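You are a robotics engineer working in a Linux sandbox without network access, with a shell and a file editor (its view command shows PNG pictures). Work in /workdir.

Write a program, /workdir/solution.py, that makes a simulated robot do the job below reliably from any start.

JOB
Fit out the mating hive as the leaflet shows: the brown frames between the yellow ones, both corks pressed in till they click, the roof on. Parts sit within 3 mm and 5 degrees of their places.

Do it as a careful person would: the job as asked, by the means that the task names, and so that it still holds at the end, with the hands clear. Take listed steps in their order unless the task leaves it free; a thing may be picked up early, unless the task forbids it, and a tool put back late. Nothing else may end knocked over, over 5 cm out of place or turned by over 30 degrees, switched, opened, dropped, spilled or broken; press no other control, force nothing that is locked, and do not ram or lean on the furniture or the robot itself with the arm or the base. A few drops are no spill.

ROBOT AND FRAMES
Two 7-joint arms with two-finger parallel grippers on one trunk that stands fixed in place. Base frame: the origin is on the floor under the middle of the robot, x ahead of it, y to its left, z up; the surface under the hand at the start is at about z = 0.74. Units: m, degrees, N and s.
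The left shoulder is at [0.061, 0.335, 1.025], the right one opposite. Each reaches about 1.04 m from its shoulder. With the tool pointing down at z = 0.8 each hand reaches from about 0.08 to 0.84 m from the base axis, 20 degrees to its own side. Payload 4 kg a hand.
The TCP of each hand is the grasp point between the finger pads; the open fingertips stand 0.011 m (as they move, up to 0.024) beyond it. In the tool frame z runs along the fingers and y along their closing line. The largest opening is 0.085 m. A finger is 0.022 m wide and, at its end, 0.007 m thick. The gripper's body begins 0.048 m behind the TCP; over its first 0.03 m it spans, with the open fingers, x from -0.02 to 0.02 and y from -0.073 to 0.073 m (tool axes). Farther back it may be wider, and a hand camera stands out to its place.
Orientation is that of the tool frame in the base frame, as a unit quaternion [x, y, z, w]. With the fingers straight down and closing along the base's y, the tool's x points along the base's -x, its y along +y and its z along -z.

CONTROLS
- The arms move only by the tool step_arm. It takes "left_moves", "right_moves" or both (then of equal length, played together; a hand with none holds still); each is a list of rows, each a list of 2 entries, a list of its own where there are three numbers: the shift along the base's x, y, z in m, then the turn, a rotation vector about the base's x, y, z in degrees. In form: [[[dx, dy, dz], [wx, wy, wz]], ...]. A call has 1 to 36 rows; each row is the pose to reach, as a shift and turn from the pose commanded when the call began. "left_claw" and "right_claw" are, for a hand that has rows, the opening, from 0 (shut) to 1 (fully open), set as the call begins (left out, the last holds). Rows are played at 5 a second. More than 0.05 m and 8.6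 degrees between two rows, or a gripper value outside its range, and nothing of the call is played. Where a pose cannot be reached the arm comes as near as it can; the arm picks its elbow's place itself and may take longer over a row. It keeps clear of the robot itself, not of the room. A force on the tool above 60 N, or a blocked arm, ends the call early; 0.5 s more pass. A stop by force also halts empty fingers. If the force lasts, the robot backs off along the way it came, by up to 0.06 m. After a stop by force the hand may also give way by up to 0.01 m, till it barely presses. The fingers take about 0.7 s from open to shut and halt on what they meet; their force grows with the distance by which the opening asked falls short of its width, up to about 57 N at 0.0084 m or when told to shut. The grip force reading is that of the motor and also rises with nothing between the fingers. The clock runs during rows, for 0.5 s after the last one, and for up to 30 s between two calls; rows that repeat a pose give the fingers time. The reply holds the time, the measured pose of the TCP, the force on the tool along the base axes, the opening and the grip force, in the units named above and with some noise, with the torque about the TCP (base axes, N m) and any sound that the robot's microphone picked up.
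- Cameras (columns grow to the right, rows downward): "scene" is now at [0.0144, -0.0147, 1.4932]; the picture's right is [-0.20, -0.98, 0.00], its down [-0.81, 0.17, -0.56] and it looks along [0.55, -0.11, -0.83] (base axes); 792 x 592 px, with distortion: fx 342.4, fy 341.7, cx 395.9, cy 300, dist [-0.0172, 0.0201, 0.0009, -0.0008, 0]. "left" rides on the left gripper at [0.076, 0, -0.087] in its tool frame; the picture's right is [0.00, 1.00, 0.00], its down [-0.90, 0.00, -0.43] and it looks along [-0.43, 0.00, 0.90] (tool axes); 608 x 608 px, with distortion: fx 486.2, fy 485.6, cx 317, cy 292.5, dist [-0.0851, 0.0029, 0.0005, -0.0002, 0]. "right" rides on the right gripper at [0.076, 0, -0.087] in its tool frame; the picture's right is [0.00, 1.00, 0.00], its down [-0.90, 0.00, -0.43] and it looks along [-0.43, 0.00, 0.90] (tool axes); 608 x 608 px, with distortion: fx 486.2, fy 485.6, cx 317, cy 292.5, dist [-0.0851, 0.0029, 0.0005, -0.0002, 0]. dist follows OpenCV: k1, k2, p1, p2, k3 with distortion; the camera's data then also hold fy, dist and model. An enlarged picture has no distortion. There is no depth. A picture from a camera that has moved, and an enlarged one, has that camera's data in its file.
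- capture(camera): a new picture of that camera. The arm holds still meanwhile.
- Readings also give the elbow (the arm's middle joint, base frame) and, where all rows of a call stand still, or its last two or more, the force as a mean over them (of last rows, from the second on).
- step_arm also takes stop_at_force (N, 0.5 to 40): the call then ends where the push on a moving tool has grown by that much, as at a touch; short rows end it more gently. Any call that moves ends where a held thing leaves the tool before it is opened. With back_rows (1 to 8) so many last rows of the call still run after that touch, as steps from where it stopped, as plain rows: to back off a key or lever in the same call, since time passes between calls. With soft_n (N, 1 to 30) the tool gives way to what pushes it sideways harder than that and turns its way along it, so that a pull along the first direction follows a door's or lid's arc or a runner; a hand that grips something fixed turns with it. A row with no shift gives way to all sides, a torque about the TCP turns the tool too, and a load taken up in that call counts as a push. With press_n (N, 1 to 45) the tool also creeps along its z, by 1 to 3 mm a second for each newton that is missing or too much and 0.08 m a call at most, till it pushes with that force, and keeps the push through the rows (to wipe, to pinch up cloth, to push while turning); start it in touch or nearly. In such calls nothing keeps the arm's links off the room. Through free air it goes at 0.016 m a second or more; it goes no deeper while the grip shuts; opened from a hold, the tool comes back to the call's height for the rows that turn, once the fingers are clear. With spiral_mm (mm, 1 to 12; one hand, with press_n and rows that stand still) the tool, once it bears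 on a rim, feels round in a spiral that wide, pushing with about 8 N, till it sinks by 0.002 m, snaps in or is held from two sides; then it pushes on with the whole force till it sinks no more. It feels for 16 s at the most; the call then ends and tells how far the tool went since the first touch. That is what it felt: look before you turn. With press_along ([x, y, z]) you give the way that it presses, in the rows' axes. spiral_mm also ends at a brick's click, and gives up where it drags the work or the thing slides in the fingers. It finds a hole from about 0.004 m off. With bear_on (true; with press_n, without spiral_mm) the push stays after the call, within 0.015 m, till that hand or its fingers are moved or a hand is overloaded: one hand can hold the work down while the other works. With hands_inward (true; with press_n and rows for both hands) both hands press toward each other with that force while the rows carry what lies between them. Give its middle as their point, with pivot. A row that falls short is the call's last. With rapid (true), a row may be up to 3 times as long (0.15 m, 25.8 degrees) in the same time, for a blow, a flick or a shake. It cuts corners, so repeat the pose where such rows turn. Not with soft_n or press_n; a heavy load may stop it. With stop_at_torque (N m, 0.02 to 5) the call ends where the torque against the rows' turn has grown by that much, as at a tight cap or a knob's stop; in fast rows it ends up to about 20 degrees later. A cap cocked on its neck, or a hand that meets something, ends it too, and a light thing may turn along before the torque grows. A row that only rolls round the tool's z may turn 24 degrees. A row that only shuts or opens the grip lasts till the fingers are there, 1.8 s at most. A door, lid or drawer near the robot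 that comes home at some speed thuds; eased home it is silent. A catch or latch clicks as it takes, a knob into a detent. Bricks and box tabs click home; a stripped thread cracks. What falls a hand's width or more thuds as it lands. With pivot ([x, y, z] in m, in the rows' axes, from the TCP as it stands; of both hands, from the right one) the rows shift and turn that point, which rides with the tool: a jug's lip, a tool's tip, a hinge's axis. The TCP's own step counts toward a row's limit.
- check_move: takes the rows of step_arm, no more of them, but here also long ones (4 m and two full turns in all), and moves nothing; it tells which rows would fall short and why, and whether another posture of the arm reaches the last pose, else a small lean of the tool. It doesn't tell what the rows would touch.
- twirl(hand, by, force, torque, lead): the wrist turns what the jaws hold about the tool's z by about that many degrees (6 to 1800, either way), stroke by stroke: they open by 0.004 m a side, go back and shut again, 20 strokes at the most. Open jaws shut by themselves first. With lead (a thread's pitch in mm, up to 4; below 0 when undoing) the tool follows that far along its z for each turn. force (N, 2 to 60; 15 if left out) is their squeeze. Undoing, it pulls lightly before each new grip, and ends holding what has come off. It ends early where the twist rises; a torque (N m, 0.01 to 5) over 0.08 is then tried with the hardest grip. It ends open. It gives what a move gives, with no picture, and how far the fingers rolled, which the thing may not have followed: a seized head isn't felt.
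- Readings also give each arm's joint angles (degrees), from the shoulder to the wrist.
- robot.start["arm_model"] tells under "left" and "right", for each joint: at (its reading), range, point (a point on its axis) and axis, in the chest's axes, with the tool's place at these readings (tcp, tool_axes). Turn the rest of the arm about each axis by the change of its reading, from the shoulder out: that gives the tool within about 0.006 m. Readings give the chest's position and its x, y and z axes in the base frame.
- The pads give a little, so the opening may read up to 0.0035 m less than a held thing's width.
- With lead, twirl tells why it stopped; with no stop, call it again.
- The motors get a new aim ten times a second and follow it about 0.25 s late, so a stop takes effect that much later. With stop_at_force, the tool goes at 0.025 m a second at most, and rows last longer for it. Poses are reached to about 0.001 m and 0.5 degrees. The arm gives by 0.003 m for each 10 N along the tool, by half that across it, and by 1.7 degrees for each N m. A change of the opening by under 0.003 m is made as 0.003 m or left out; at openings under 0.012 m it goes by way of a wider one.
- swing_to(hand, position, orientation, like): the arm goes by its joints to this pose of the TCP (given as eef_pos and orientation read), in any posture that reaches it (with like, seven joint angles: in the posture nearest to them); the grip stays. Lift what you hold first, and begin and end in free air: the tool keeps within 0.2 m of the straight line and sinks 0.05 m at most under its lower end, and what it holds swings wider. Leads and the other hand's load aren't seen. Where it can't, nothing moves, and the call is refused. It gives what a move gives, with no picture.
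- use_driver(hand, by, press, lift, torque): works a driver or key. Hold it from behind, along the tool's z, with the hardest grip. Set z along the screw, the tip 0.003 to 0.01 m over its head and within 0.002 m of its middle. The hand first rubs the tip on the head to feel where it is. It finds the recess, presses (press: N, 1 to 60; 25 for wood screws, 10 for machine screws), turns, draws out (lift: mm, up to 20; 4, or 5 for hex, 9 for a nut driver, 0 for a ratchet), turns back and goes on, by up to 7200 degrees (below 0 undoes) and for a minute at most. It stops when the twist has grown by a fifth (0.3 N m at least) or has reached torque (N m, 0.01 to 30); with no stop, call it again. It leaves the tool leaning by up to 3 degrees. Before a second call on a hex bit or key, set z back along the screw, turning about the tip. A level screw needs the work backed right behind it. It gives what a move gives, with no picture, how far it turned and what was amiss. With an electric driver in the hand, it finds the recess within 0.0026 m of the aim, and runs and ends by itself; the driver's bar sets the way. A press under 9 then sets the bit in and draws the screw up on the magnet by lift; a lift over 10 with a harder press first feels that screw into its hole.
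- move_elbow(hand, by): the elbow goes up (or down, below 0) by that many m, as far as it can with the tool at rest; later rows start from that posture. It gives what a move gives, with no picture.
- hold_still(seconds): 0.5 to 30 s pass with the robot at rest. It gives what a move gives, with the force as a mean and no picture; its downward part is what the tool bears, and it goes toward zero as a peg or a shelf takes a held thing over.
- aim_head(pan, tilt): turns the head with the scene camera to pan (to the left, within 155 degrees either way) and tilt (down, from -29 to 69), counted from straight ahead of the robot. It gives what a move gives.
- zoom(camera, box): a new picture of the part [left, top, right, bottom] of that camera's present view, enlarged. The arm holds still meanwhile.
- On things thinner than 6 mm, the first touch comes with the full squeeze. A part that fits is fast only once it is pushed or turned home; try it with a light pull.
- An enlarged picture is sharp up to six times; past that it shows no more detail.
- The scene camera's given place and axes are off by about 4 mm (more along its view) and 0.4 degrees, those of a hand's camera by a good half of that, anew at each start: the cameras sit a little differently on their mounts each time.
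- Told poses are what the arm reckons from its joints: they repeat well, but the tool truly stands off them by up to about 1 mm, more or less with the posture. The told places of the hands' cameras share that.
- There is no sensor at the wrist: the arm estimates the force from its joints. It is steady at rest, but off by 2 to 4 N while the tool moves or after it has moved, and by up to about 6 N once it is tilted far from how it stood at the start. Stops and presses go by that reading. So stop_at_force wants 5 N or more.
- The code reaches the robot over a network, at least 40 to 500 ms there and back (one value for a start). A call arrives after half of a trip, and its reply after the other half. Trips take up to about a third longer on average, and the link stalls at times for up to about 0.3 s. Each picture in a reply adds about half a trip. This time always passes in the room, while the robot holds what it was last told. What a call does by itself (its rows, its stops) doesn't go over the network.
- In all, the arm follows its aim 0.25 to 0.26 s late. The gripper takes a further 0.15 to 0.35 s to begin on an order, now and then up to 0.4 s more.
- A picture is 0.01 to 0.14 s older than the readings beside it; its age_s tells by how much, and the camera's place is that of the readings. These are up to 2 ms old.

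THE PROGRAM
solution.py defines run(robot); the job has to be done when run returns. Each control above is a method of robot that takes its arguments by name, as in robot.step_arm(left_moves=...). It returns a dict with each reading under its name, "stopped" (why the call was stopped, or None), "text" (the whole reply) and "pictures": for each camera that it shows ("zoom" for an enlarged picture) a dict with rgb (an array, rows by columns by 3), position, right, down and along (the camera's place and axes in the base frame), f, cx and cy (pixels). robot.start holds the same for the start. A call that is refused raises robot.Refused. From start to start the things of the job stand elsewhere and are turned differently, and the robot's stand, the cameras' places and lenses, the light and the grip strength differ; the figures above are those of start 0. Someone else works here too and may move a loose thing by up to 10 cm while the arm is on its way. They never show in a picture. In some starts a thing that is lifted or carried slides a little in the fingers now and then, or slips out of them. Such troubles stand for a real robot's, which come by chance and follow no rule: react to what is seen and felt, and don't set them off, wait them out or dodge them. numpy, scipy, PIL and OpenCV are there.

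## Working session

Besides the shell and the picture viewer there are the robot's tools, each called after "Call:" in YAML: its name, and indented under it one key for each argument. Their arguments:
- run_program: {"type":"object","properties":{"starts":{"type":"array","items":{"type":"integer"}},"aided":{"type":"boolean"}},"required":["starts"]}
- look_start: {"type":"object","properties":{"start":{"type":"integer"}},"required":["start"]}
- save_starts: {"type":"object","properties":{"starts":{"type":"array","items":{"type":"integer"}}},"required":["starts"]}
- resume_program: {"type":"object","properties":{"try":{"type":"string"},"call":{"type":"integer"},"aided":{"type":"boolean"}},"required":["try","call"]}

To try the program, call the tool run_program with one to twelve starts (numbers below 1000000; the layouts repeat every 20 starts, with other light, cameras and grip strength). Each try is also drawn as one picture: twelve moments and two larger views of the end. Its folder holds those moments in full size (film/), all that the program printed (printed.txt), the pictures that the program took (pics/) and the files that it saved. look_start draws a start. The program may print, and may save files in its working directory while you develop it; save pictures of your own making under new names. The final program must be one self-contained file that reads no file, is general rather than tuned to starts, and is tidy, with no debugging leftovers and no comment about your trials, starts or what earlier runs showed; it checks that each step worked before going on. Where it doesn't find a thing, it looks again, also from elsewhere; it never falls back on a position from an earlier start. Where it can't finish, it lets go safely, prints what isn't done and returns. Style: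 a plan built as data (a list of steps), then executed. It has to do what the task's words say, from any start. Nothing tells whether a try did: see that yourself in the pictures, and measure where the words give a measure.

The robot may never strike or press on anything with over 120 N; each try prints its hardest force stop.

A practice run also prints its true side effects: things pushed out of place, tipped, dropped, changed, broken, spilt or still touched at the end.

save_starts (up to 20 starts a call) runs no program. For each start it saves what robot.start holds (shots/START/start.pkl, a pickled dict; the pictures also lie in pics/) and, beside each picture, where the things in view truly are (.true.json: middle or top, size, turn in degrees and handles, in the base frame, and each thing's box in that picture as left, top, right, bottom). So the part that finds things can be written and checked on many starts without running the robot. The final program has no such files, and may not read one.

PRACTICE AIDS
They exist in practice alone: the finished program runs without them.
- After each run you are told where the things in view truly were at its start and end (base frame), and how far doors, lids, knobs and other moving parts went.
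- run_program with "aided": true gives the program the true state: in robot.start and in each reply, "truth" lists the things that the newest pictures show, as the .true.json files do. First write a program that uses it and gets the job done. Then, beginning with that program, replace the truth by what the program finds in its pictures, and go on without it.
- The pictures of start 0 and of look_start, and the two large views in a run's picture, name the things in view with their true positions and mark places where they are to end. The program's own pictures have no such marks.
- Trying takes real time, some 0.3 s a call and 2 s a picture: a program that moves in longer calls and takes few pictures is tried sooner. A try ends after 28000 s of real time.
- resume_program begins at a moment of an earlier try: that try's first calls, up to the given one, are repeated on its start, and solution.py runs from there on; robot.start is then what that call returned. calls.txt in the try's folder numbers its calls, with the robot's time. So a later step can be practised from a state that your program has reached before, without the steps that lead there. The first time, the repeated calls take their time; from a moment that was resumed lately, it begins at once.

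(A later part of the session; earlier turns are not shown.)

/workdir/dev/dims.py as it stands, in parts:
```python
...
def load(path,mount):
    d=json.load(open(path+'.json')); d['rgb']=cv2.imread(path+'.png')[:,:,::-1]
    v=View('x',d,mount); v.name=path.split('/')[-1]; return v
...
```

View /workdir/start0/pics/000_scene.png

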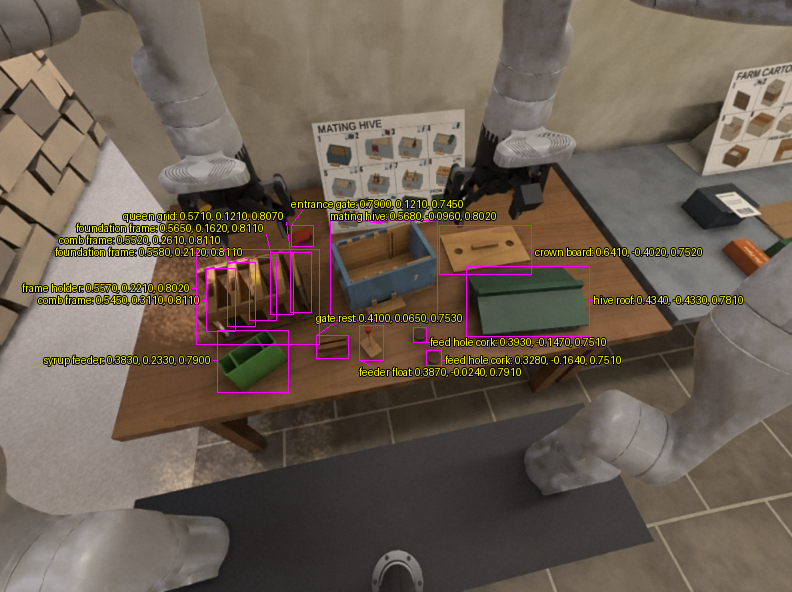

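```bash
cd /workdir; cat dev/dims.py dev/explib.py dev/mont.py dev/tints.py; cat solution.py; ls geo runs/005_start1 runs/005_start1/pics | head -150; cat shots/0/pics/000_scene.true.json | head -c 3000
```

```text
# parametric models for measuring
import sys; sys.path.insert(0,'/workdir/dev')
from types import SimpleNamespace as NS
PAINT_TABLE = {
    "any": ((0.0, 0.0), (0.1, 0.1), 99.0),
    "wood": ((0.15, -0.1), (0.55, -0.8), 0.2),
    "blue": ((-0.05, 0.05), (-0.4, 0.3), 0.16),
    "green": ((-0.25, -0.3), (-0.7, -1.0), 0.22),
    "moss": ((-0.08, -0.1), (-0.35, -0.35), 0.14),
    "red": ((0.8, 0.0), (1.5, -0.2), 0.25),
    "yellow": ((0.15, -0.8), (0.2, -1.6), 0.18),
    "brown": ((0.2, -0.05), (0.7, -0.4), 0.2),
    "metal": ((0.0, 0.0), (0.1, 0.1), 99.0),
    "paper": ((0.0, 0.0), (0.15, -0.15), 0.14),
}
exec(open('/workdir/src/10_geometry.py').read())
PAINTS = list(PAINT_TABLE)
PAINT_TINTS = np.array([v[:2] for v in PAINT_TABLE.values()])
PAINT_SPREAD = np.array([v[2] for v in PAINT_TABLE.values()])
exec(open('/workdir/src/30_vision.py').read())
import json, glob
def load(path,mount):
    d=json.load(open(path+'.json')); d['rgb']=cv2.imread(path+'.png')[:,:,::-1]
    v=View('x',d,mount); v.name=path.split('/')[-1]; return v
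def overlay(view,things,sc=1.5,others=()):
    im=cv2.resize(np.clip(view.rgb[:,:,::-1]*1.3,0,255).astype(np.uint8),None,fx=sc,fy=sc,interpolation=cv2.INTER_CUBIC)
    for t in things:
        m=Match(t,view,[(o.shape,o.pose) for o in list(things)+list(others) if o is not t],1.5*MM)
        if not m.count: continue
        w=m.pull(0.5*MM)[1]/m.line.weights
        for p,k in zip(m.start,w):
            cv2.circle(im,tuple(((p+0.5)*sc*8-4).astype(int)),8,(0,255,0) if k>0.3 else (255,0,255),-1,cv2.LINE_AA,3)
    cv2.putText(im,getattr(view,'name',''),(4,14),0,0.5,(0,255,255),1)
    return im
def montage(ims,cols,out):
    h=max(i.shape[0] for i in ims); w=max(i.shape[1] for i in ims)
    rows=-(-len(ims)//cols); M=np.zeros((rows*h,cols*w,3),np.uint8)
    for k,i in enumerate(ims): M[k//cols*h:k//cols*h+i.shape[0],k%cols*w:k%cols*w+i.shape[1]]=i
    cv2.imwrite(out,M)
class T_:
    def __init__(s,shape,pose): s.shape=shape; s.pose=pose
def measure(make,P,free,thing,views,unk,others=(),tols=(1.0,0.7,0.5,0.3,0.3)):
    """joint fit of dims + unknown poses"""
    P=dict(P)
    for tol in tols:
        thing.shape=make(NS(**P))
        ms=[m for m in (Match(thing,v,[(o.shape,o.pose) for o in others],3*tol*MM) for v in views) if m.count]
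        E=thing.shape.edges; D=[]
        for k in free:
            E2=make(NS(**{**P,k:P[k]+0.01})).edges
            # match edges by nearest ends
            mid=(E[:,0]+E[:,1])/2; mid2=(E2[:,0]+E2[:,1])/2
            key=np.hstack([mid*1000,E[:,2]+E[:,3]]); key2=np.hstack([mid2*1000,E2[:,2]+E2[:,3]])
            j=np.argmin(((key[:,None]-key2[None])**2).sum(2),1)
            D.append((mid2[j]-mid)/0.01)
        D=np.array(D)
        col={(id(u.owner),u.attribute):6*i for i,u in enumerate(unk)}; n=6*len(unk); N=n+len(free)
        dP=np.zeros(len(free))
        for it in range(4):
            A=np.zeros((N,N)); b=np.zeros(N)
            for i,u in enumerate(unk):
                B=slice(6*i,6*i+6); A[B,B]=u.root.T@u.root; b[B]=-A[B,B]@twist(inverse(u.expected)@u.value)
            A[n:,n:]=np.eye(len(free))/2**2
            for m in ms:
                miss,w,sp=m.pull(tol*MM); jt,jc=m.slopes(); rows=np.zeros((m.count,N))
                for key,s in (((id(m.thing),'pose'),jt),((id(m.view),'nudge'),jc),((id(m.view.mount),'error'),jc)):
                    if key in col: rows[:,col[key]:col[key]+6]=s
                rows[:,n:]=np.einsum('kni,ni->nk',D[:,m.line.edge],jt[:,:3])
                w=w/(4*sp**2); A+=rows.T@(rows*w[:,None]); b+=rows.T@(miss*w)
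            C=np.linalg.inv(A); x=C@b
            for i,u in enumerate(unk): u.move(x[6*i:6*i+6])
            for m in ms: m.line.points+=np.einsum('kni,k->ni',D[:,m.line.edge],x[n:])
            dP+=x[n:]
        for k,d in zip(free,dP): P[k]+=d
    thing.shape=make(NS(**P))
    print(' '.join('%s=%.2f(%.2f)'%(k,P[k],s) for k,s in zip(free,np.sqrt(np.diag(C)[n:]))), 'agree %.2f'%agreement(ms)[0])
    return P
def six(T):
    t=twist(T); return np.round(np.r_[t[:3]*1000,np.degrees(t[3:])],2)
import numpy as np, json
from scipy.spatial.transform import Rotation as Rot
def rz(d): return Rot.from_euler('z',d,degrees=True).as_matrix()
def down(phi, tilt=0):
    """tool x toward azimuth phi; tilt>0 swings tool z toward tool x"""
    R=rz(phi)@np.diag([1.,-1,-1])
    return R@Rot.from_euler('y',tilt,degrees=True).as_matrix()
CAMP=np.array([0.076,0,-0.087]); CAMZ=np.array([-0.4314,0,0.9022])
class X:
    def __init__(s,robot): s.robot=robot; s.r=robot.start; s.n=0; s.log=[]
    def pose(s,side): return np.array(s.r[side+'_eef_pos']),Rot.from_quat(s.r[side+'_orientation']).as_matrix()
    def call(s,name,**kw):
        r=getattr(s.robot,name)(**kw); s.n+=1
        if 'left_eef_pos' in r: s.r=r
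        return r
    def move(s,side,p,R=None,claw=None,step=0.04,**kw):
        p0,R0=s.pose(side)
        if R is None: R=R0
        d=np.array(p)-p0; w=Rot.from_matrix(R@R0.T).as_rotvec(degrees=True)
        n=int(max(np.linalg.norm(d)/step,np.linalg.norm(w)/8,1))+1
        rows=[[list(d*(i+1)/n),list(w*(i+1)/n)] for i in range(n)]
        a={side+'_moves':rows[:36]}
        if claw is not None: a[side+'_claw']=claw
        r=s.call('step_arm',**a,**kw)
        p1,R1=s.pose(side)
        print(s.n,'move',side,np.round(p,3),'err',np.round((p1-p)*1000,1),np.round(Rot.from_matrix(R1@R.T).as_rotvec(degrees=True),1),r['stopped'],r[side+'_joint angles'],r[side+'_wrist_force'],r[side+'_finger_gap'])
        return r
    def look(s,side,t,dist,phi,tilt=0):
        R=down(phi,tilt); p=np.array(t)-R@CAMZ*dist-R@CAMP
        s.move(side,p,R)
    def snap(s,side,tag,box=None):
        r=s.call('capture',camera=side) if box is None else s.call('zoom',camera=side,box=box)
        print(s.n,'pic',tag,side,box)
        return r
import sys, cv2, numpy as np, glob
# mont.py out cols scale files...
out,cols,sc=sys.argv[1],int(sys.argv[2]),float(sys.argv[3])
ims=[]
for f in sys.argv[4:]:
    im=cv2.imread(f); im=cv2.resize(im,None,fx=sc,fy=sc,interpolation=cv2.INTER_AREA)
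    cv2.putText(im,f.split('/')[-1][:-4],(4,14),0,0.5,(0,255,255),1); ims.append(im)
h=max(i.shape[0] for i in ims); w=max(i.shape[1] for i in ims)
rows=-(-len(ims)//cols); M=np.zeros((rows*h,cols*w,3),np.uint8)
for k,i in enumerate(ims): M[k//cols*h:k//cols*h+i.shape[0],k%cols*w:k%cols*w+i.shape[1]]=i
cv2.imwrite(out,M)
exec(open('/workdir/dev/lib.py').read())
import collections
S=collections.defaultdict(list)
for s in range(20):
    V,d=start_views(s); th=truth(s)
    print(s,[round(d['pictures'][c]['f']) for c in V], np.round(twist(inverse(V['left'].blockers[0][1])@V['left'].told),3), end=' | ') if s<4 else None
    for c,v in V.items():
        us=np.arange(-1.1,1.1,0.012); rays=np.array([(a,b,1) for a in us for b in us]); px=v.pixels(rays); ok=v.inside(px,5); rays=rays[ok]; px=px[ok]
        tab=Shape([box((300,750),(-400,400),(700,739),'metal')])
        dp,b,p,n=cast_rays(v.pose,rays,[(t.shape,t.pose) for t in th]+[(tab,np.eye(4))]+v.blockers)
        ti=tint(v.colours(px[None])[0])
        for k,t in enumerate(th+[None]):
            for q in np.unique(p[b==k]):
                m=(b==k)&(p==q)
                if m.sum()>12: S[(t.name if t else 'table',PAINTS[q])].append(np.median(ti[m],0))
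print()
for k in sorted(S):
    a=np.array(S[k]); print(k,len(a),'rg',np.percentile(a[:,0],[0,10,50,90,100]).round(2),'bg',np.percentile(a[:,1],[0,10,50,90,100]).round(2))
import numpy as np, json
from scipy.spatial.transform import Rotation as Rot
def rz(d): return Rot.from_euler('z',d,degrees=True).as_matrix()
def down(phi, tilt=0):
    """tool x toward azimuth phi; tilt>0 swings tool z toward tool x"""
    R=rz(phi)@np.diag([1.,-1,-1])
    return R@Rot.from_euler('y',tilt,degrees=True).as_matrix()
CAMP=np.array([0.076,0,-0.087]); CAMZ=np.array([-0.4314,0,0.9022])
class X:
    def __init__(s,robot): s.robot=robot; s.r=robot.start; s.n=0; s.log=[]
    def pose(s,side): return np.array(s.r[side+'_eef_pos']),Rot.from_quat(s.r[side+'_orientation']).as_matrix()
    def call(s,name,**kw):
        r=getattr(s.robot,name)(**kw); s.n+=1
        if 'left_eef_pos' in r: s.r=r
        return r
    def move(s,side,p,R=None,claw=None,step=0.04,**kw):
        p0,R0=s.pose(side)
        if R is None: R=R0
        d=np.array(p)-p0; w=Rot.from_matrix(R@R0.T).as_rotvec(degrees=True)
        n=int(max(np.linalg.norm(d)/step,np.linalg.norm(w)/8,1))+1
        rows=[[list(d*(i+1)/n),list(w*(i+1)/n)] for i in range(n)]
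        a={side+'_moves':rows[:36]}
        if claw is not None: a[side+'_claw']=claw
        r=s.call('step_arm',**a,**kw)
        p1,R1=s.pose(side)
        print(s.n,'move',side,np.round(p,3),'err',np.round((p1-p)*1000,1),np.round(Rot.from_matrix(R1@R.T).as_rotvec(degrees=True),1),r['stopped'],r[side+'_joint angles'],r[side+'_wrist_force'],r[side+'_finger_gap'])
        return r
    def look(s,side,t,dist,phi,tilt=0):
        R=down(phi,tilt); p=np.array(t)-R@CAMZ*dist-R@CAMP
        s.move(side,p,R)
    def snap(s,side,tag,box=None):
        r=s.call('capture',camera=side) if box is None else s.call('zoom',camera=side,box=box)
        print(s.n,'pic',tag,side,box)
        return r
def run(robot):
    x=X(robot); L='left'; R='right'
    x.move(R,[0.42,-0.3,1.1],down(90))
    x.move(L,[0.45,0.15,1.1],down(-90))
    x.move(L,[0.5,0.15,1.05],down(0))
    def side(t,d,tag,tilt=-55):
        x.look(R,t,d,-90,tilt); x.snap(R,tag)
    # gripper from the side (left tool x along +x, then along -y)
    x.move(R,[0.42,-0.3,1.1],down(0))
    side([0.5,0.15,1.16],0.36,'grip',-64)
    x.move(L,[0.5,0.15,1.05],down(90)); x.snap(R,'grip'); x.snap(L,'own')
    x.move(L,[0.5,0.15,1.05],down(90),claw=0.3); x.call('hold_still',seconds=1); x.snap(R,'grip'); x.snap(L,'own')
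    x.move(L,[0.5,0.15,1.05],down(0),claw=0.3)
    c=np.array([0.56417,0.25882,0]); ex=rz(-85.71)@[1,0,0]
    for lx,w,tag in ((100.4,8,'grid'),(60,20,'yellow'),(-40,20,'brown')):
        p=c+ex*lx/1000+[0,0,0.874]
        x.move(L,p+[0,0,0.13],down(4.29),claw=(w+10)/85)
        x.move(L,p+[0,0,0.03],down(4.29))
        for k in range(3): x.move(L,p+[0,0,0.03],down(4.29))
        x.move(L,p,down(4.29),step=0.01); x.snap(L,tag)
        r=x.move(L,p,down(4.29),claw=0); print(r['text'][:330]); x.snap(L,tag)
        x.move(L,p+[0,0,0.14],down(4.29),step=0.015); x.snap(L,tag)
        side(p+[0,0,0.085],0.3,tag,-55)
        x.move(L,p+[0,0,0.14],down(50)); x.snap(R,tag)
        x.move(L,p+[0,0,0.14],down(4.29)); x.move(L,p+[0,0,0.14],down(4.29))
        x.move(L,p,down(4.29),step=0.015,stop_at_force=8)
        x.move(L,p,down(4.29),claw=(w+10)/85)
        x.move(L,p+[0,0,0.13],down(4.29))
    x.move(R,[0.45,-0.2,1.1],down(-90,-43))
    # handover nearness
    x.move(L,[0.45,0.2,1.1],down(90,-43),claw=50/85)
    x.move(L,[0.45,0.0,1.05],down(90,-43))
    for y in (-0.1,-0.05,-0.03,-0.02,-0.01,0.0):
        r=x.move(R,[0.45,y,1.05+(-y)*0.9],down(-90,-43),claw=22/85)
    print(r['text'][-400:])
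    x.snap(R,'near'); x.snap(L,'near'); x.snap('scene','near',[300,50,520,220])
    x.move(R,[0.45,-0.15,1.15],down(-90,-43)); x.move(L,[0.45,0.3,1.1],down(90,-43),claw=1)
    p=np.array([0.378,-0.3356,0.823+0.024-0.015])
    x.move(R,p+[0,0,0.15],down(-102.4),claw=30/85); x.move(R,p+[0,0,0.02]); x.move(R,p,down(-102.4),step=0.01); x.move(R,p,down(-102.4),claw=0)
    x.move(R,p+[0,0,0.2],step=0.02); r=x.call('hold_still',seconds=1); print(r['right_wrist_force']); x.snap(R,'under')
    x.move(R,[0.45,-0.25,1.1],down(0)); 
    x.move(R,[0.45,-0.25,1.1],Rot.from_euler('x',70,degrees=True).as_matrix()@down(0))
    x.look(L,[0.45,-0.17,1.07],0.36,90,-64); x.snap(L,'under')
    x.look(L,[0.45,-0.17,1.07],0.36,70,-75); x.snap(L,'under')
    x.move(L,[0.45,0.3,1.1],down(90,-43))
    x.move(R,[0.45,-0.25,1.1],down(0)); x.move(R,p+[0,0,0.2],down(-102.4)); x.move(R,p+[0,0,0.01]);  x.move(R,p,step=0.005); x.move(R,p,claw=0.4); x.move(R,p+[0,0,0.1])
geo:
board0.json
board0.png
board1.json
board1.png
board2.json
board2.png
brown0.json
brown0.png
brown1.json
brown1.png
brown2.json
brown2.png
brown3.json
brown3.png
brown4.json
brown4.png
cork0.json
cork0.png
cork1.json
cork1.png
entrance0.json
entrance0.png
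entrance1.json
entrance1.png
entrance2.json
entrance2.png
entrance3.json
entrance3.png
entrance4.json
entrance4.png
feeder0.json
feeder0.png
feeder1.json
feeder1.png
feeder2.json
feeder2.png
float0.json
float0.png
float1.json
float1.png
float2.json
float2.png
gate0.json
gate0.png
gate1.json
gate1.png
gate2.json
gate2.png
gate3.json
gate3.png
gate4.json
gate4.png
grid0.json
grid0.png
grid1.json
grid1.png
grid2.json
grid2.png
grid3.json
grid3.png
grid4.json
grid4.png
grip0.json
grip0.png
grip1.json
grip1.png
grip2.json
grip2.png
hive0.json
hive0.png
hive1.json
hive1.png
hive10.json
hive10.png
hive11.json
hive11.png
hive12.json
hive12.png
hive2.json
hive2.png
hive3.json
hive3.png
hive4.json
hive4.png
hive5.json
hive5.png
hive6.json
hive6.png
hive7.json
hive7.png
hive8.json
hive8.png
hive9.json
hive9.png
holder0.json
holder0.png
holder1.json
holder1.png
holder2.json
holder2.png
holder3.json
holder3.png
holder4.json
holder4.png
near0.json
near0.png
near1.json
near1.png
near2.json
near2.png
own0.json
own0.png
own1.json
own1.png
rest0.json
rest0.png
rest1.json
rest1.png
rest2.json
rest2.png
roof0.json
roof0.png
roof1.json
roof1.png
roof2.json
roof2.png
roof3.json
roof3.png
roof4.json
roof4.png
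under0.json
under0.png
under1.json
under1.png
under2.json
under2.png
yellow0.json
yellow0.png
yellow1.json
yellow1.png
yellow2.json
yellow2.png
yellow3.json
yellow3.png
yellow4.json
yellow4.png

runs/005_start1:
calls.txt
{"time_s": 0.0, "things": [{"name": "mating hive", "centre": [0.568, -0.096, 0.802], "size": [0.229, 0.176, 0.124], "yaw": -79.0, "tilt": 0, "foot_top_z": [0.74, 0.864], "box": [330, 220, 437, 320]}, {"name": "foundation frame", "centre": [0.558, 0.212, 0.811], "size": [0.02, 0.13, 0.102], "yaw": -82.0, "tilt": 0, "foot_top_z": [0.76, 0.862], "box": [249, 257, 276, 320]}, {"name": "comb frame", "centre": [0.545, 0.311, 0.811], "size": [0.02, 0.13, 0.102], "yaw": -82.0, "tilt": 0, "foot_top_z": [0.76, 0.862], "box": [206, 268, 235, 331]}, {"name": "comb frame", "centre": [0.552, 0.261, 0.811], "size": [0.02, 0.13, 0.102], "yaw": -82.0, "tilt": 0, "foot_top_z": [0.76, 0.862], "box": [227, 262, 255, 326]}, {"name": "foundation frame", "centre": [0.565, 0.162, 0.811], "size": [0.02, 0.13, 0.102], "yaw": -82.0, "tilt": 0, "foot_top_z": [0.76, 0.862], "box": [270, 252, 293, 314]}, {"name": "queen grid", "centre": [0.571, 0.121, 0.807], "size": [0.008, 0.118, 0.11], "yaw": -82.0, "tilt": 1, "foot_top_z": [0.752, 0.862], "box": [290, 252, 311, 312]}, {"name": "syrup feeder", "centre": [0.383, 0.233, 0.79], "size": [0.044, 0.116, 0.1], "yaw": 30.0, "tilt": 0, "foot_top_z": [0.74, 0.84], "box": [217, 330, 288, 392]}, {"name": "feeder float", "centre": [0.387, -0.024, 0.791], "size": [0.034, 0.052, 0.102], "yaw": 116.0, "tilt": 0, "foot_top_z": [0.74, 0.842], "box": [359, 325, 383, 360]}, {"name": "entrance gate", "centre": [0.79, 0.121, 0.745], "size": [0.05, 0.022, 0.062], "yaw": 0.0, "tilt": 67, "foot_top_z": [0.723, 0.767], "box": [291, 225, 313, 246]}, {"name":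 "crown board", "centre": [0.641, -0.402, 0.752], "size": [0.229, 0.144, 0.024], "yaw": -90.0, "tilt": 0, "foot_top_z": [0.74, 0.764], "box": [439, 225, 531, 274]}, {"name": "hive roof", "centre": [0.434, -0.433, 0.781], "size": [0.265, 0.184, 0.083], "yaw": -96.0, "tilt": 0, "foot_top_z": [0.74, 0.823], "box": [466, 266, 589, 336]}, {"name": "feed hole cork", "centre": [0.393, -0.147, 0.751], "size": [0.033, 0.033, 0.022], "yaw": -79.0, "tilt": 0, "foot_top_z": [0.74, 0.762], "box": [413, 327, 426, 342]}, {"name": "feed hole cork", "centre": [0.328, -0.164, 0.751], "size": [0.033, 0.033, 0.022], "yaw": -86.0, "tilt": 0, "foot_top_z": [0.74, 0.762], "box": [426, 350, 441, 365]}, {"name": "gate rest", "centre": [0.41, 0.065, 0.753], "size": [0.07, 0.05, 0.026], "yaw": -90.0, "tilt": 0, "foot_top_z": [0.74, 0.766], "box": [316, 335, 348, 358]}, {"name": "frame holder", "centre": [0.557, 0.221, 0.802], "size": [0.24, 0.144, 0.124], "yaw": -82.0, "tilt": 0, "foot_top_z": [0.74, 0.864], "box": [196, 249, 319, 344]}]}
```

```bash
cd /workdir; python dev/mont.py /tmp/m1.png 4 0.62 geo/gate1.png geo/gate2.png geo/gate3.png geo/entrance1.png geo/entrance3.png geo/grip0.png geo/grip2.png geo/own1.png geo/grid2.png geo/brown2.png geo/near0.png geo/near1.png; ls start0/pics shots/0/pics runs/005_start1 runs/005_start1/pics | head -40; cat runs/005_start1/calls.txt | head -20
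```

```text
runs/005_start1:
calls.txt
film
film.png
pics
printed.txt
solution.py

runs/005_start1/pics:
000_left.json
000_left.png
000_right.json
000_right.png
000_scene.json
000_scene.png
008_right.json
008_right.png
011_right.json
011_right.png
012_left.json
012_left.png
015_right.json
015_right.png
016_left.json
016_left.png
026_left.json
026_left.png
028_left.json
028_left.png
031_left.json
031_left.png
033_right.json
033_right.png
035_right.json
035_right.png
050_left.json
050_left.png
053_left.json
053_left.png
055_left.json
1 3.0 s step_arm
2 6.2 s step_arm
3 9.2 s step_arm
4 12.3 s step_arm
5 15.8 s step_arm
6 16.0 s capture
7 19.2 s step_arm
8 19.4 s capture
9 19.7 s capture
10 21.4 s step_arm
11 23.1 s hold_still
12 23.2 s capture
13 23.5 s capture
14 26.7 s step_arm
15 28.1 s step_arm
16 29.4 s step_arm
17 30.5 s step_arm
18 31.6 s step_arm
19 32.7 s step_arm
20 34.2 s step_arm
```

View /tmp/m1.png

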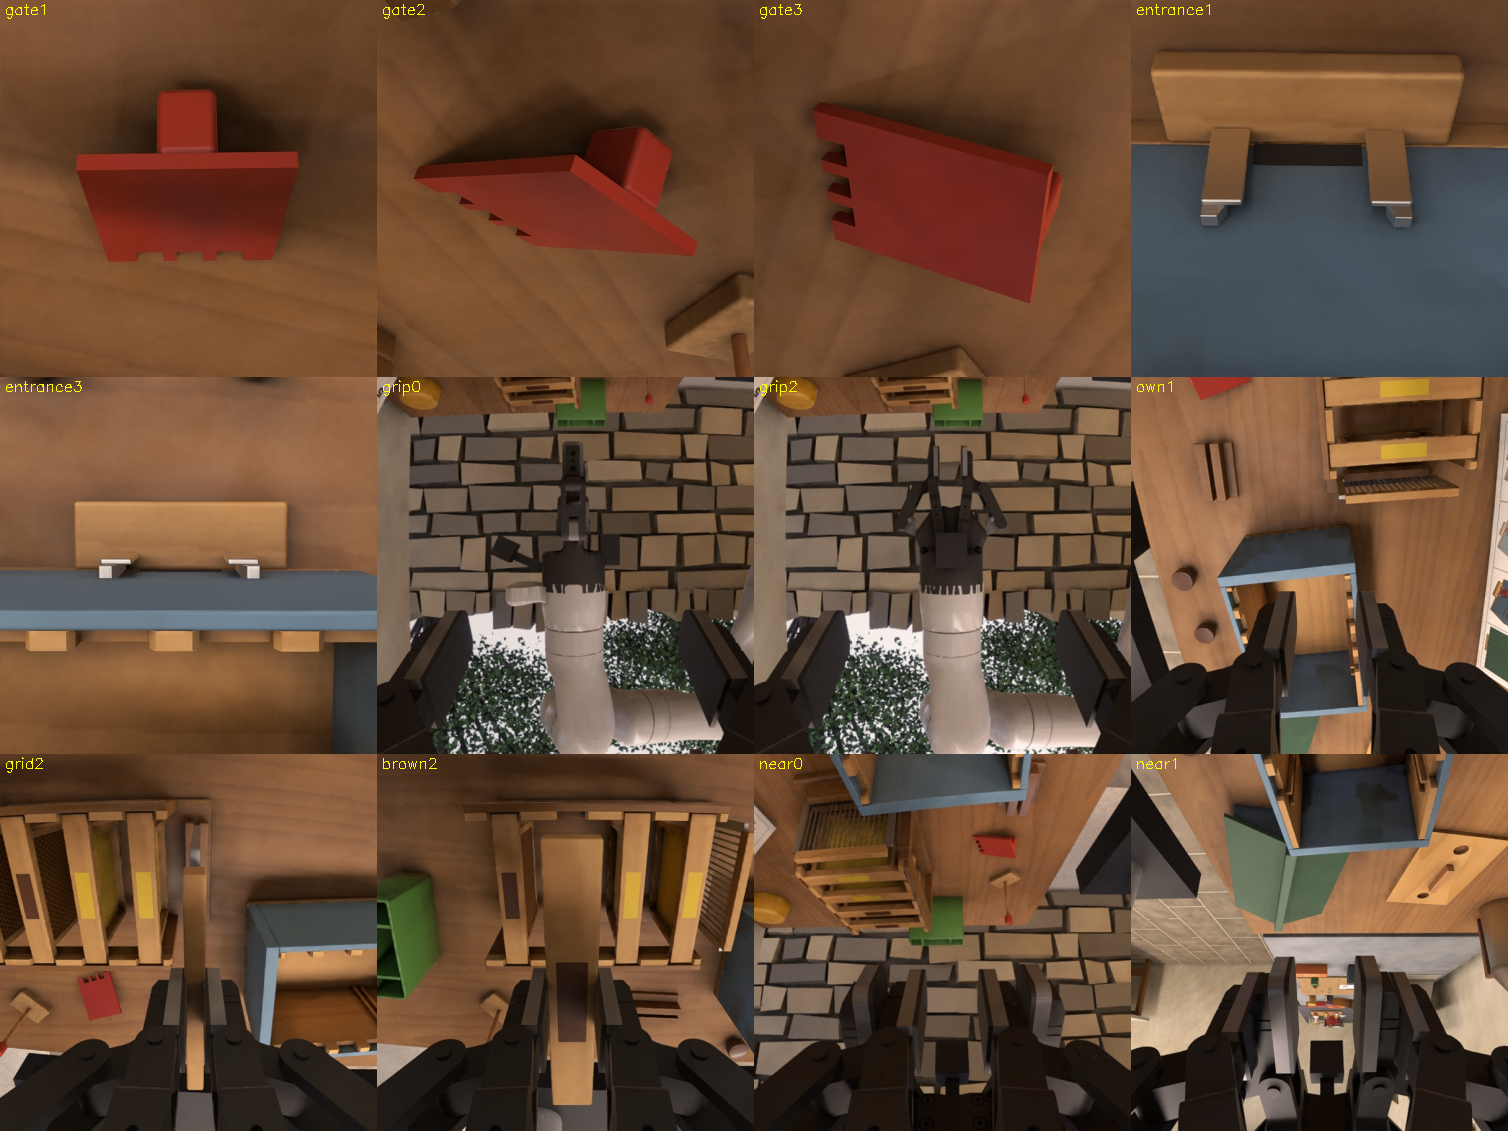

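```bash
cd /workdir; python - <<'E'
import pickle, json, numpy as np
d=pickle.load(open('shots/0/start.pkl','rb'))
print([k for k in d])
print(json.dumps(d['arm_model']))
print(d['text'][:1800])
names={}
for s in range(20):
    for c in ['scene','left','right']:
        for t in json.load(open(f'shots/{s}/pics/000_{c}.true.json'))['things']:
            names.setdefault(t['name'],{})[s]=t
for n in names: print(n,len(names[n]))
for n in names:
    if n in('bee smoker','smoker','leaflet','beeswax cake') or 'smok' in n:
        for s,t in names[n].items(): print(n,s,t['centre'],t['size'],t['yaw'])
E
sed -n 1,12p runs/005_start1/printed.txt; grep -n "joints allow" runs/005_start1/printed.txt | head -3
```

```text
['stopped', 'text', 'time_s', 'left_eef_pos', 'left_orientation', 'left_wrist_force', 'left_moment', 'left_finger_gap', 'left_grip_force', 'left_joint angles', 'left_elbow', 'right_eef_pos', 'right_orientation', 'right_wrist_force', 'right_moment', 'right_finger_gap', 'right_grip_force', 'right_joint angles', 'right_elbow', 'chest position', 'chest axes', 'head pan, tilt', 'pictures', 'arm_model']
{"left": {"at": [7.12, 18.37, -29.49, 75.83, 8.91, 87.97, 144.24], "range": [[-175.0, 175.0], [-126.0, 126.0], [-175.0, 175.0], [2.0, 145.0], [-175.0, 175.0], [-117.0, 117.0], [-175.0, 175.0]], "point": [[0.06, 0.33, -0.1284], [0.0607, 0.3353, 0.0], [0.1273, 0.3334, 0.1997], [0.1894, 0.3201, 0.4003], [0.3551, 0.1936, 0.3943], [0.441, 0.1317, 0.3907], [0.4411, 0.1314, 0.2232]], "axis": [[0.0, 0.0, -1.0], [0.1239, 0.9923, 0.0], [0.3128, -0.0391, 0.949], [0.5715, 0.8058, -0.1552], [0.8122, -0.5824, -0.0337], [0.5828, 0.8126, -0.0004], [0.0012, -0.0013, -1.0]], "slides": [false, false, false, false, false, false, false], "tcp": [0.4413, 0.1312, 0.0812], "tool_axes": [[-1.0, -0.0021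, -0.0012], [-0.0021, 1.0, -0.0013], [0.0012, -0.0013, -1.0]]}, "right": {"at": [-43.47, 17.02, -78.18, 86.71, 16.71, 89.59, 145.78], "range": [[-175.0, 175.0], [-126.0, 126.0], [-175.0, 175.0], [2.0, 145.0], [-175.0, 175.0], [-117.0, 117.0], [-175.0, 175.0]], "point": [[0.06, -0.33, -0.1284], [0.0563, -0.3339, 0.0], [0.0966, -0.3809, 0.2012], [0.1379, -0.4182, 0.4041], [0.3067, -0.2958, 0.4049], [0.3941, -0.236, 0.4044], [0.3944, -0.2358, 0.2369]], "axis": [[0.0, 0.0, 1.0], [0.688, 0.7257, 0.0], [-0.2125, 0.2014, -0.9562], [-0.5383, 0.7926, 0.2866], [-0.8264, -0.5631, 0.005], [-0.5631, 0.8264, -0.001], [-0.0024, -0.0004, 1.0]], "slides": [false, false, false, false, false, false, false], "tcp": [0.3948, -0.2358, 0.0949], "tool_axes": [[-1.0, -0.0008, -0.0024], [-0.0008, 1.0, 0.0004], [0.0024, 0.0004, -1.0]]}}
time_s: 0.0
left_eef_pos: [0.4412, 0.1313, 1.106]
left_orientation: [-0.001, 1.0, -0.001, 0.001]
left_wrist_force: [0.0, 0.0, 0.0]
left_moment: [0.0, 0.0, 0.0]
left_finger_gap: 0.0851
left_grip_force: 0.0
left_joint angles: [7.1, 18.4, -29.5, 75.8, 8.9, 88.0, 144.2]
left_elbow: [0.1891, 0.32, 1.425]
right_eef_pos: [0.3949, -0.2358, 1.1199]
right_orientation: [-0.001, 1.0, 0.0, 0.001]
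right_wrist_force: [0.0, 0.0, 0.0]
right_moment: [0.0, 0.0, 0.0]
right_finger_gap: 0.0851
right_grip_force: 0.0
right_joint angles: [-43.5, 17.0, -78.2, 86.7, 16.7, 89.6, 145.8]
right_elbow: [0.138, -0.418, 1.4291]
chest position: [-0.0001, -0.0, 1.0246]
chest axes: [[1.0, 0.0004, 0.0], [-0.0004, 1.0, 0.0], [0.0, 0.0, 1.0]]
head pan, tilt: [-11.8, 55.9]
mating hive 20
foundation frame 20
comb frame 20
queen grid 20
syrup feeder 20
feeder float 20
entrance gate 19
crown board 20
hive roof 20
feed hole cork 20
gate rest 20
frame holder 19
leaflet 4
beeswax cake 1
leaflet 3 [0.819, 0.001, 0.873] [0.42, 0.193, 0.265] -85.0
leaflet 5 [0.887, 0.066, 0.873] [0.42, 0.193, 0.265] -93.0
leaflet 9 [0.799, 0.0, 0.873] [0.42, 0.193, 0.265] -78.0
leaflet 13 [0.843, -0.026, 0.873] [0.42, 0.193, 0.265] -87.0
beeswax cake 11 [0.82, 0.58, 0.76] [0.099, 0.099, 0.04] -90.0
1 move right [ 0.42 -0.3   1.1 ] err [-0.1 -0.3 -0.4] [ 0.2 -0.1  0. ] None [-11.7, 7.3, -18.6, 89.2, 2.1, 83.7, 83.1] [-0.8, -1.1, 0.9] 0.0852
2 move left [0.45 0.15 1.1 ] err [-0.4 -0.1  0.6] [0.1 0.1 0.2] None [10.0, 17.4, -20.9, 76.9, 6.1, 86.9, 59.5] [-1.7, 0.5, 0.7] 0.0852
3 move left [0.5  0.15 1.05] err [ 0.8 -0.1 -0.8] [ 0.   0.  -0.3] None [20.2, 23.4, -3.0, 76.3, 1.2, 80.4, -22.8] [-0.7, 0.3, 1.2] 0.0852
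4 move right [ 0.42 -0.3   1.1 ] err [ 0.1 -0.5  0.1] [ 0.2 -0.2 -0.3] None [-4.7, 6.9, -10.3, 89.3, 1.0, 83.8, -6.1] [-0.6, -1.4, 1.0] 0.0852
5 move right [ 0.5   -0.098  1.193] err [-0.  -0.2  0.4] [0.3 0.2 0.1] None [-9.3, 20.1, -4.2, 87.2, -62.5, 87.0, -72.5] [0.3, 1.2, -0.5] 0.0852
6 pic grip right None
7 move left [0.5  0.15 1.05] err [ 0.4 -0.4  0. ] [-0.1 -0.1  0.3] None [32.0, 23.2, 15.3, 76.9, -6.1, 80.6, -107.1] [-1.1, -1.4, 0.1] 0.0852
8 pic grip right None
9 pic own left None
10 move left [0.5  0.15 1.05] err [-0.5  0.4  0.4] [-0.1 -0.1 -0.2] None [31.8, 23.0, 15.2, 77.1, -6.1, 80.6, -106.6] [-0.3, -0.9, 0.2] 0.026
12 pic grip right None
13 pic own left None
119:right joints allow a turn about the tool's z of: [100.0, -350.0]
```

```bash
cd /workdir; python - <<'E'
import cv2,numpy as np
ims=[]
for s in range(20):
    im=cv2.imread(f'shots/{s}/pics/000_scene.png')[90:450,110:690]
    im=cv2.resize(im,None,fx=0.8,fy=0.8,interpolation=cv2.INTER_AREA); cv2.putText(im,str(s),(4,18),0,0.7,(0,255,255),2); ims.append(im)
M=np.vstack([np.hstack(ims[i*4:i*4+4]) for i in range(5)]); cv2.imwrite('/tmp/m1.png',M)
E
```

```text
(no output)
```

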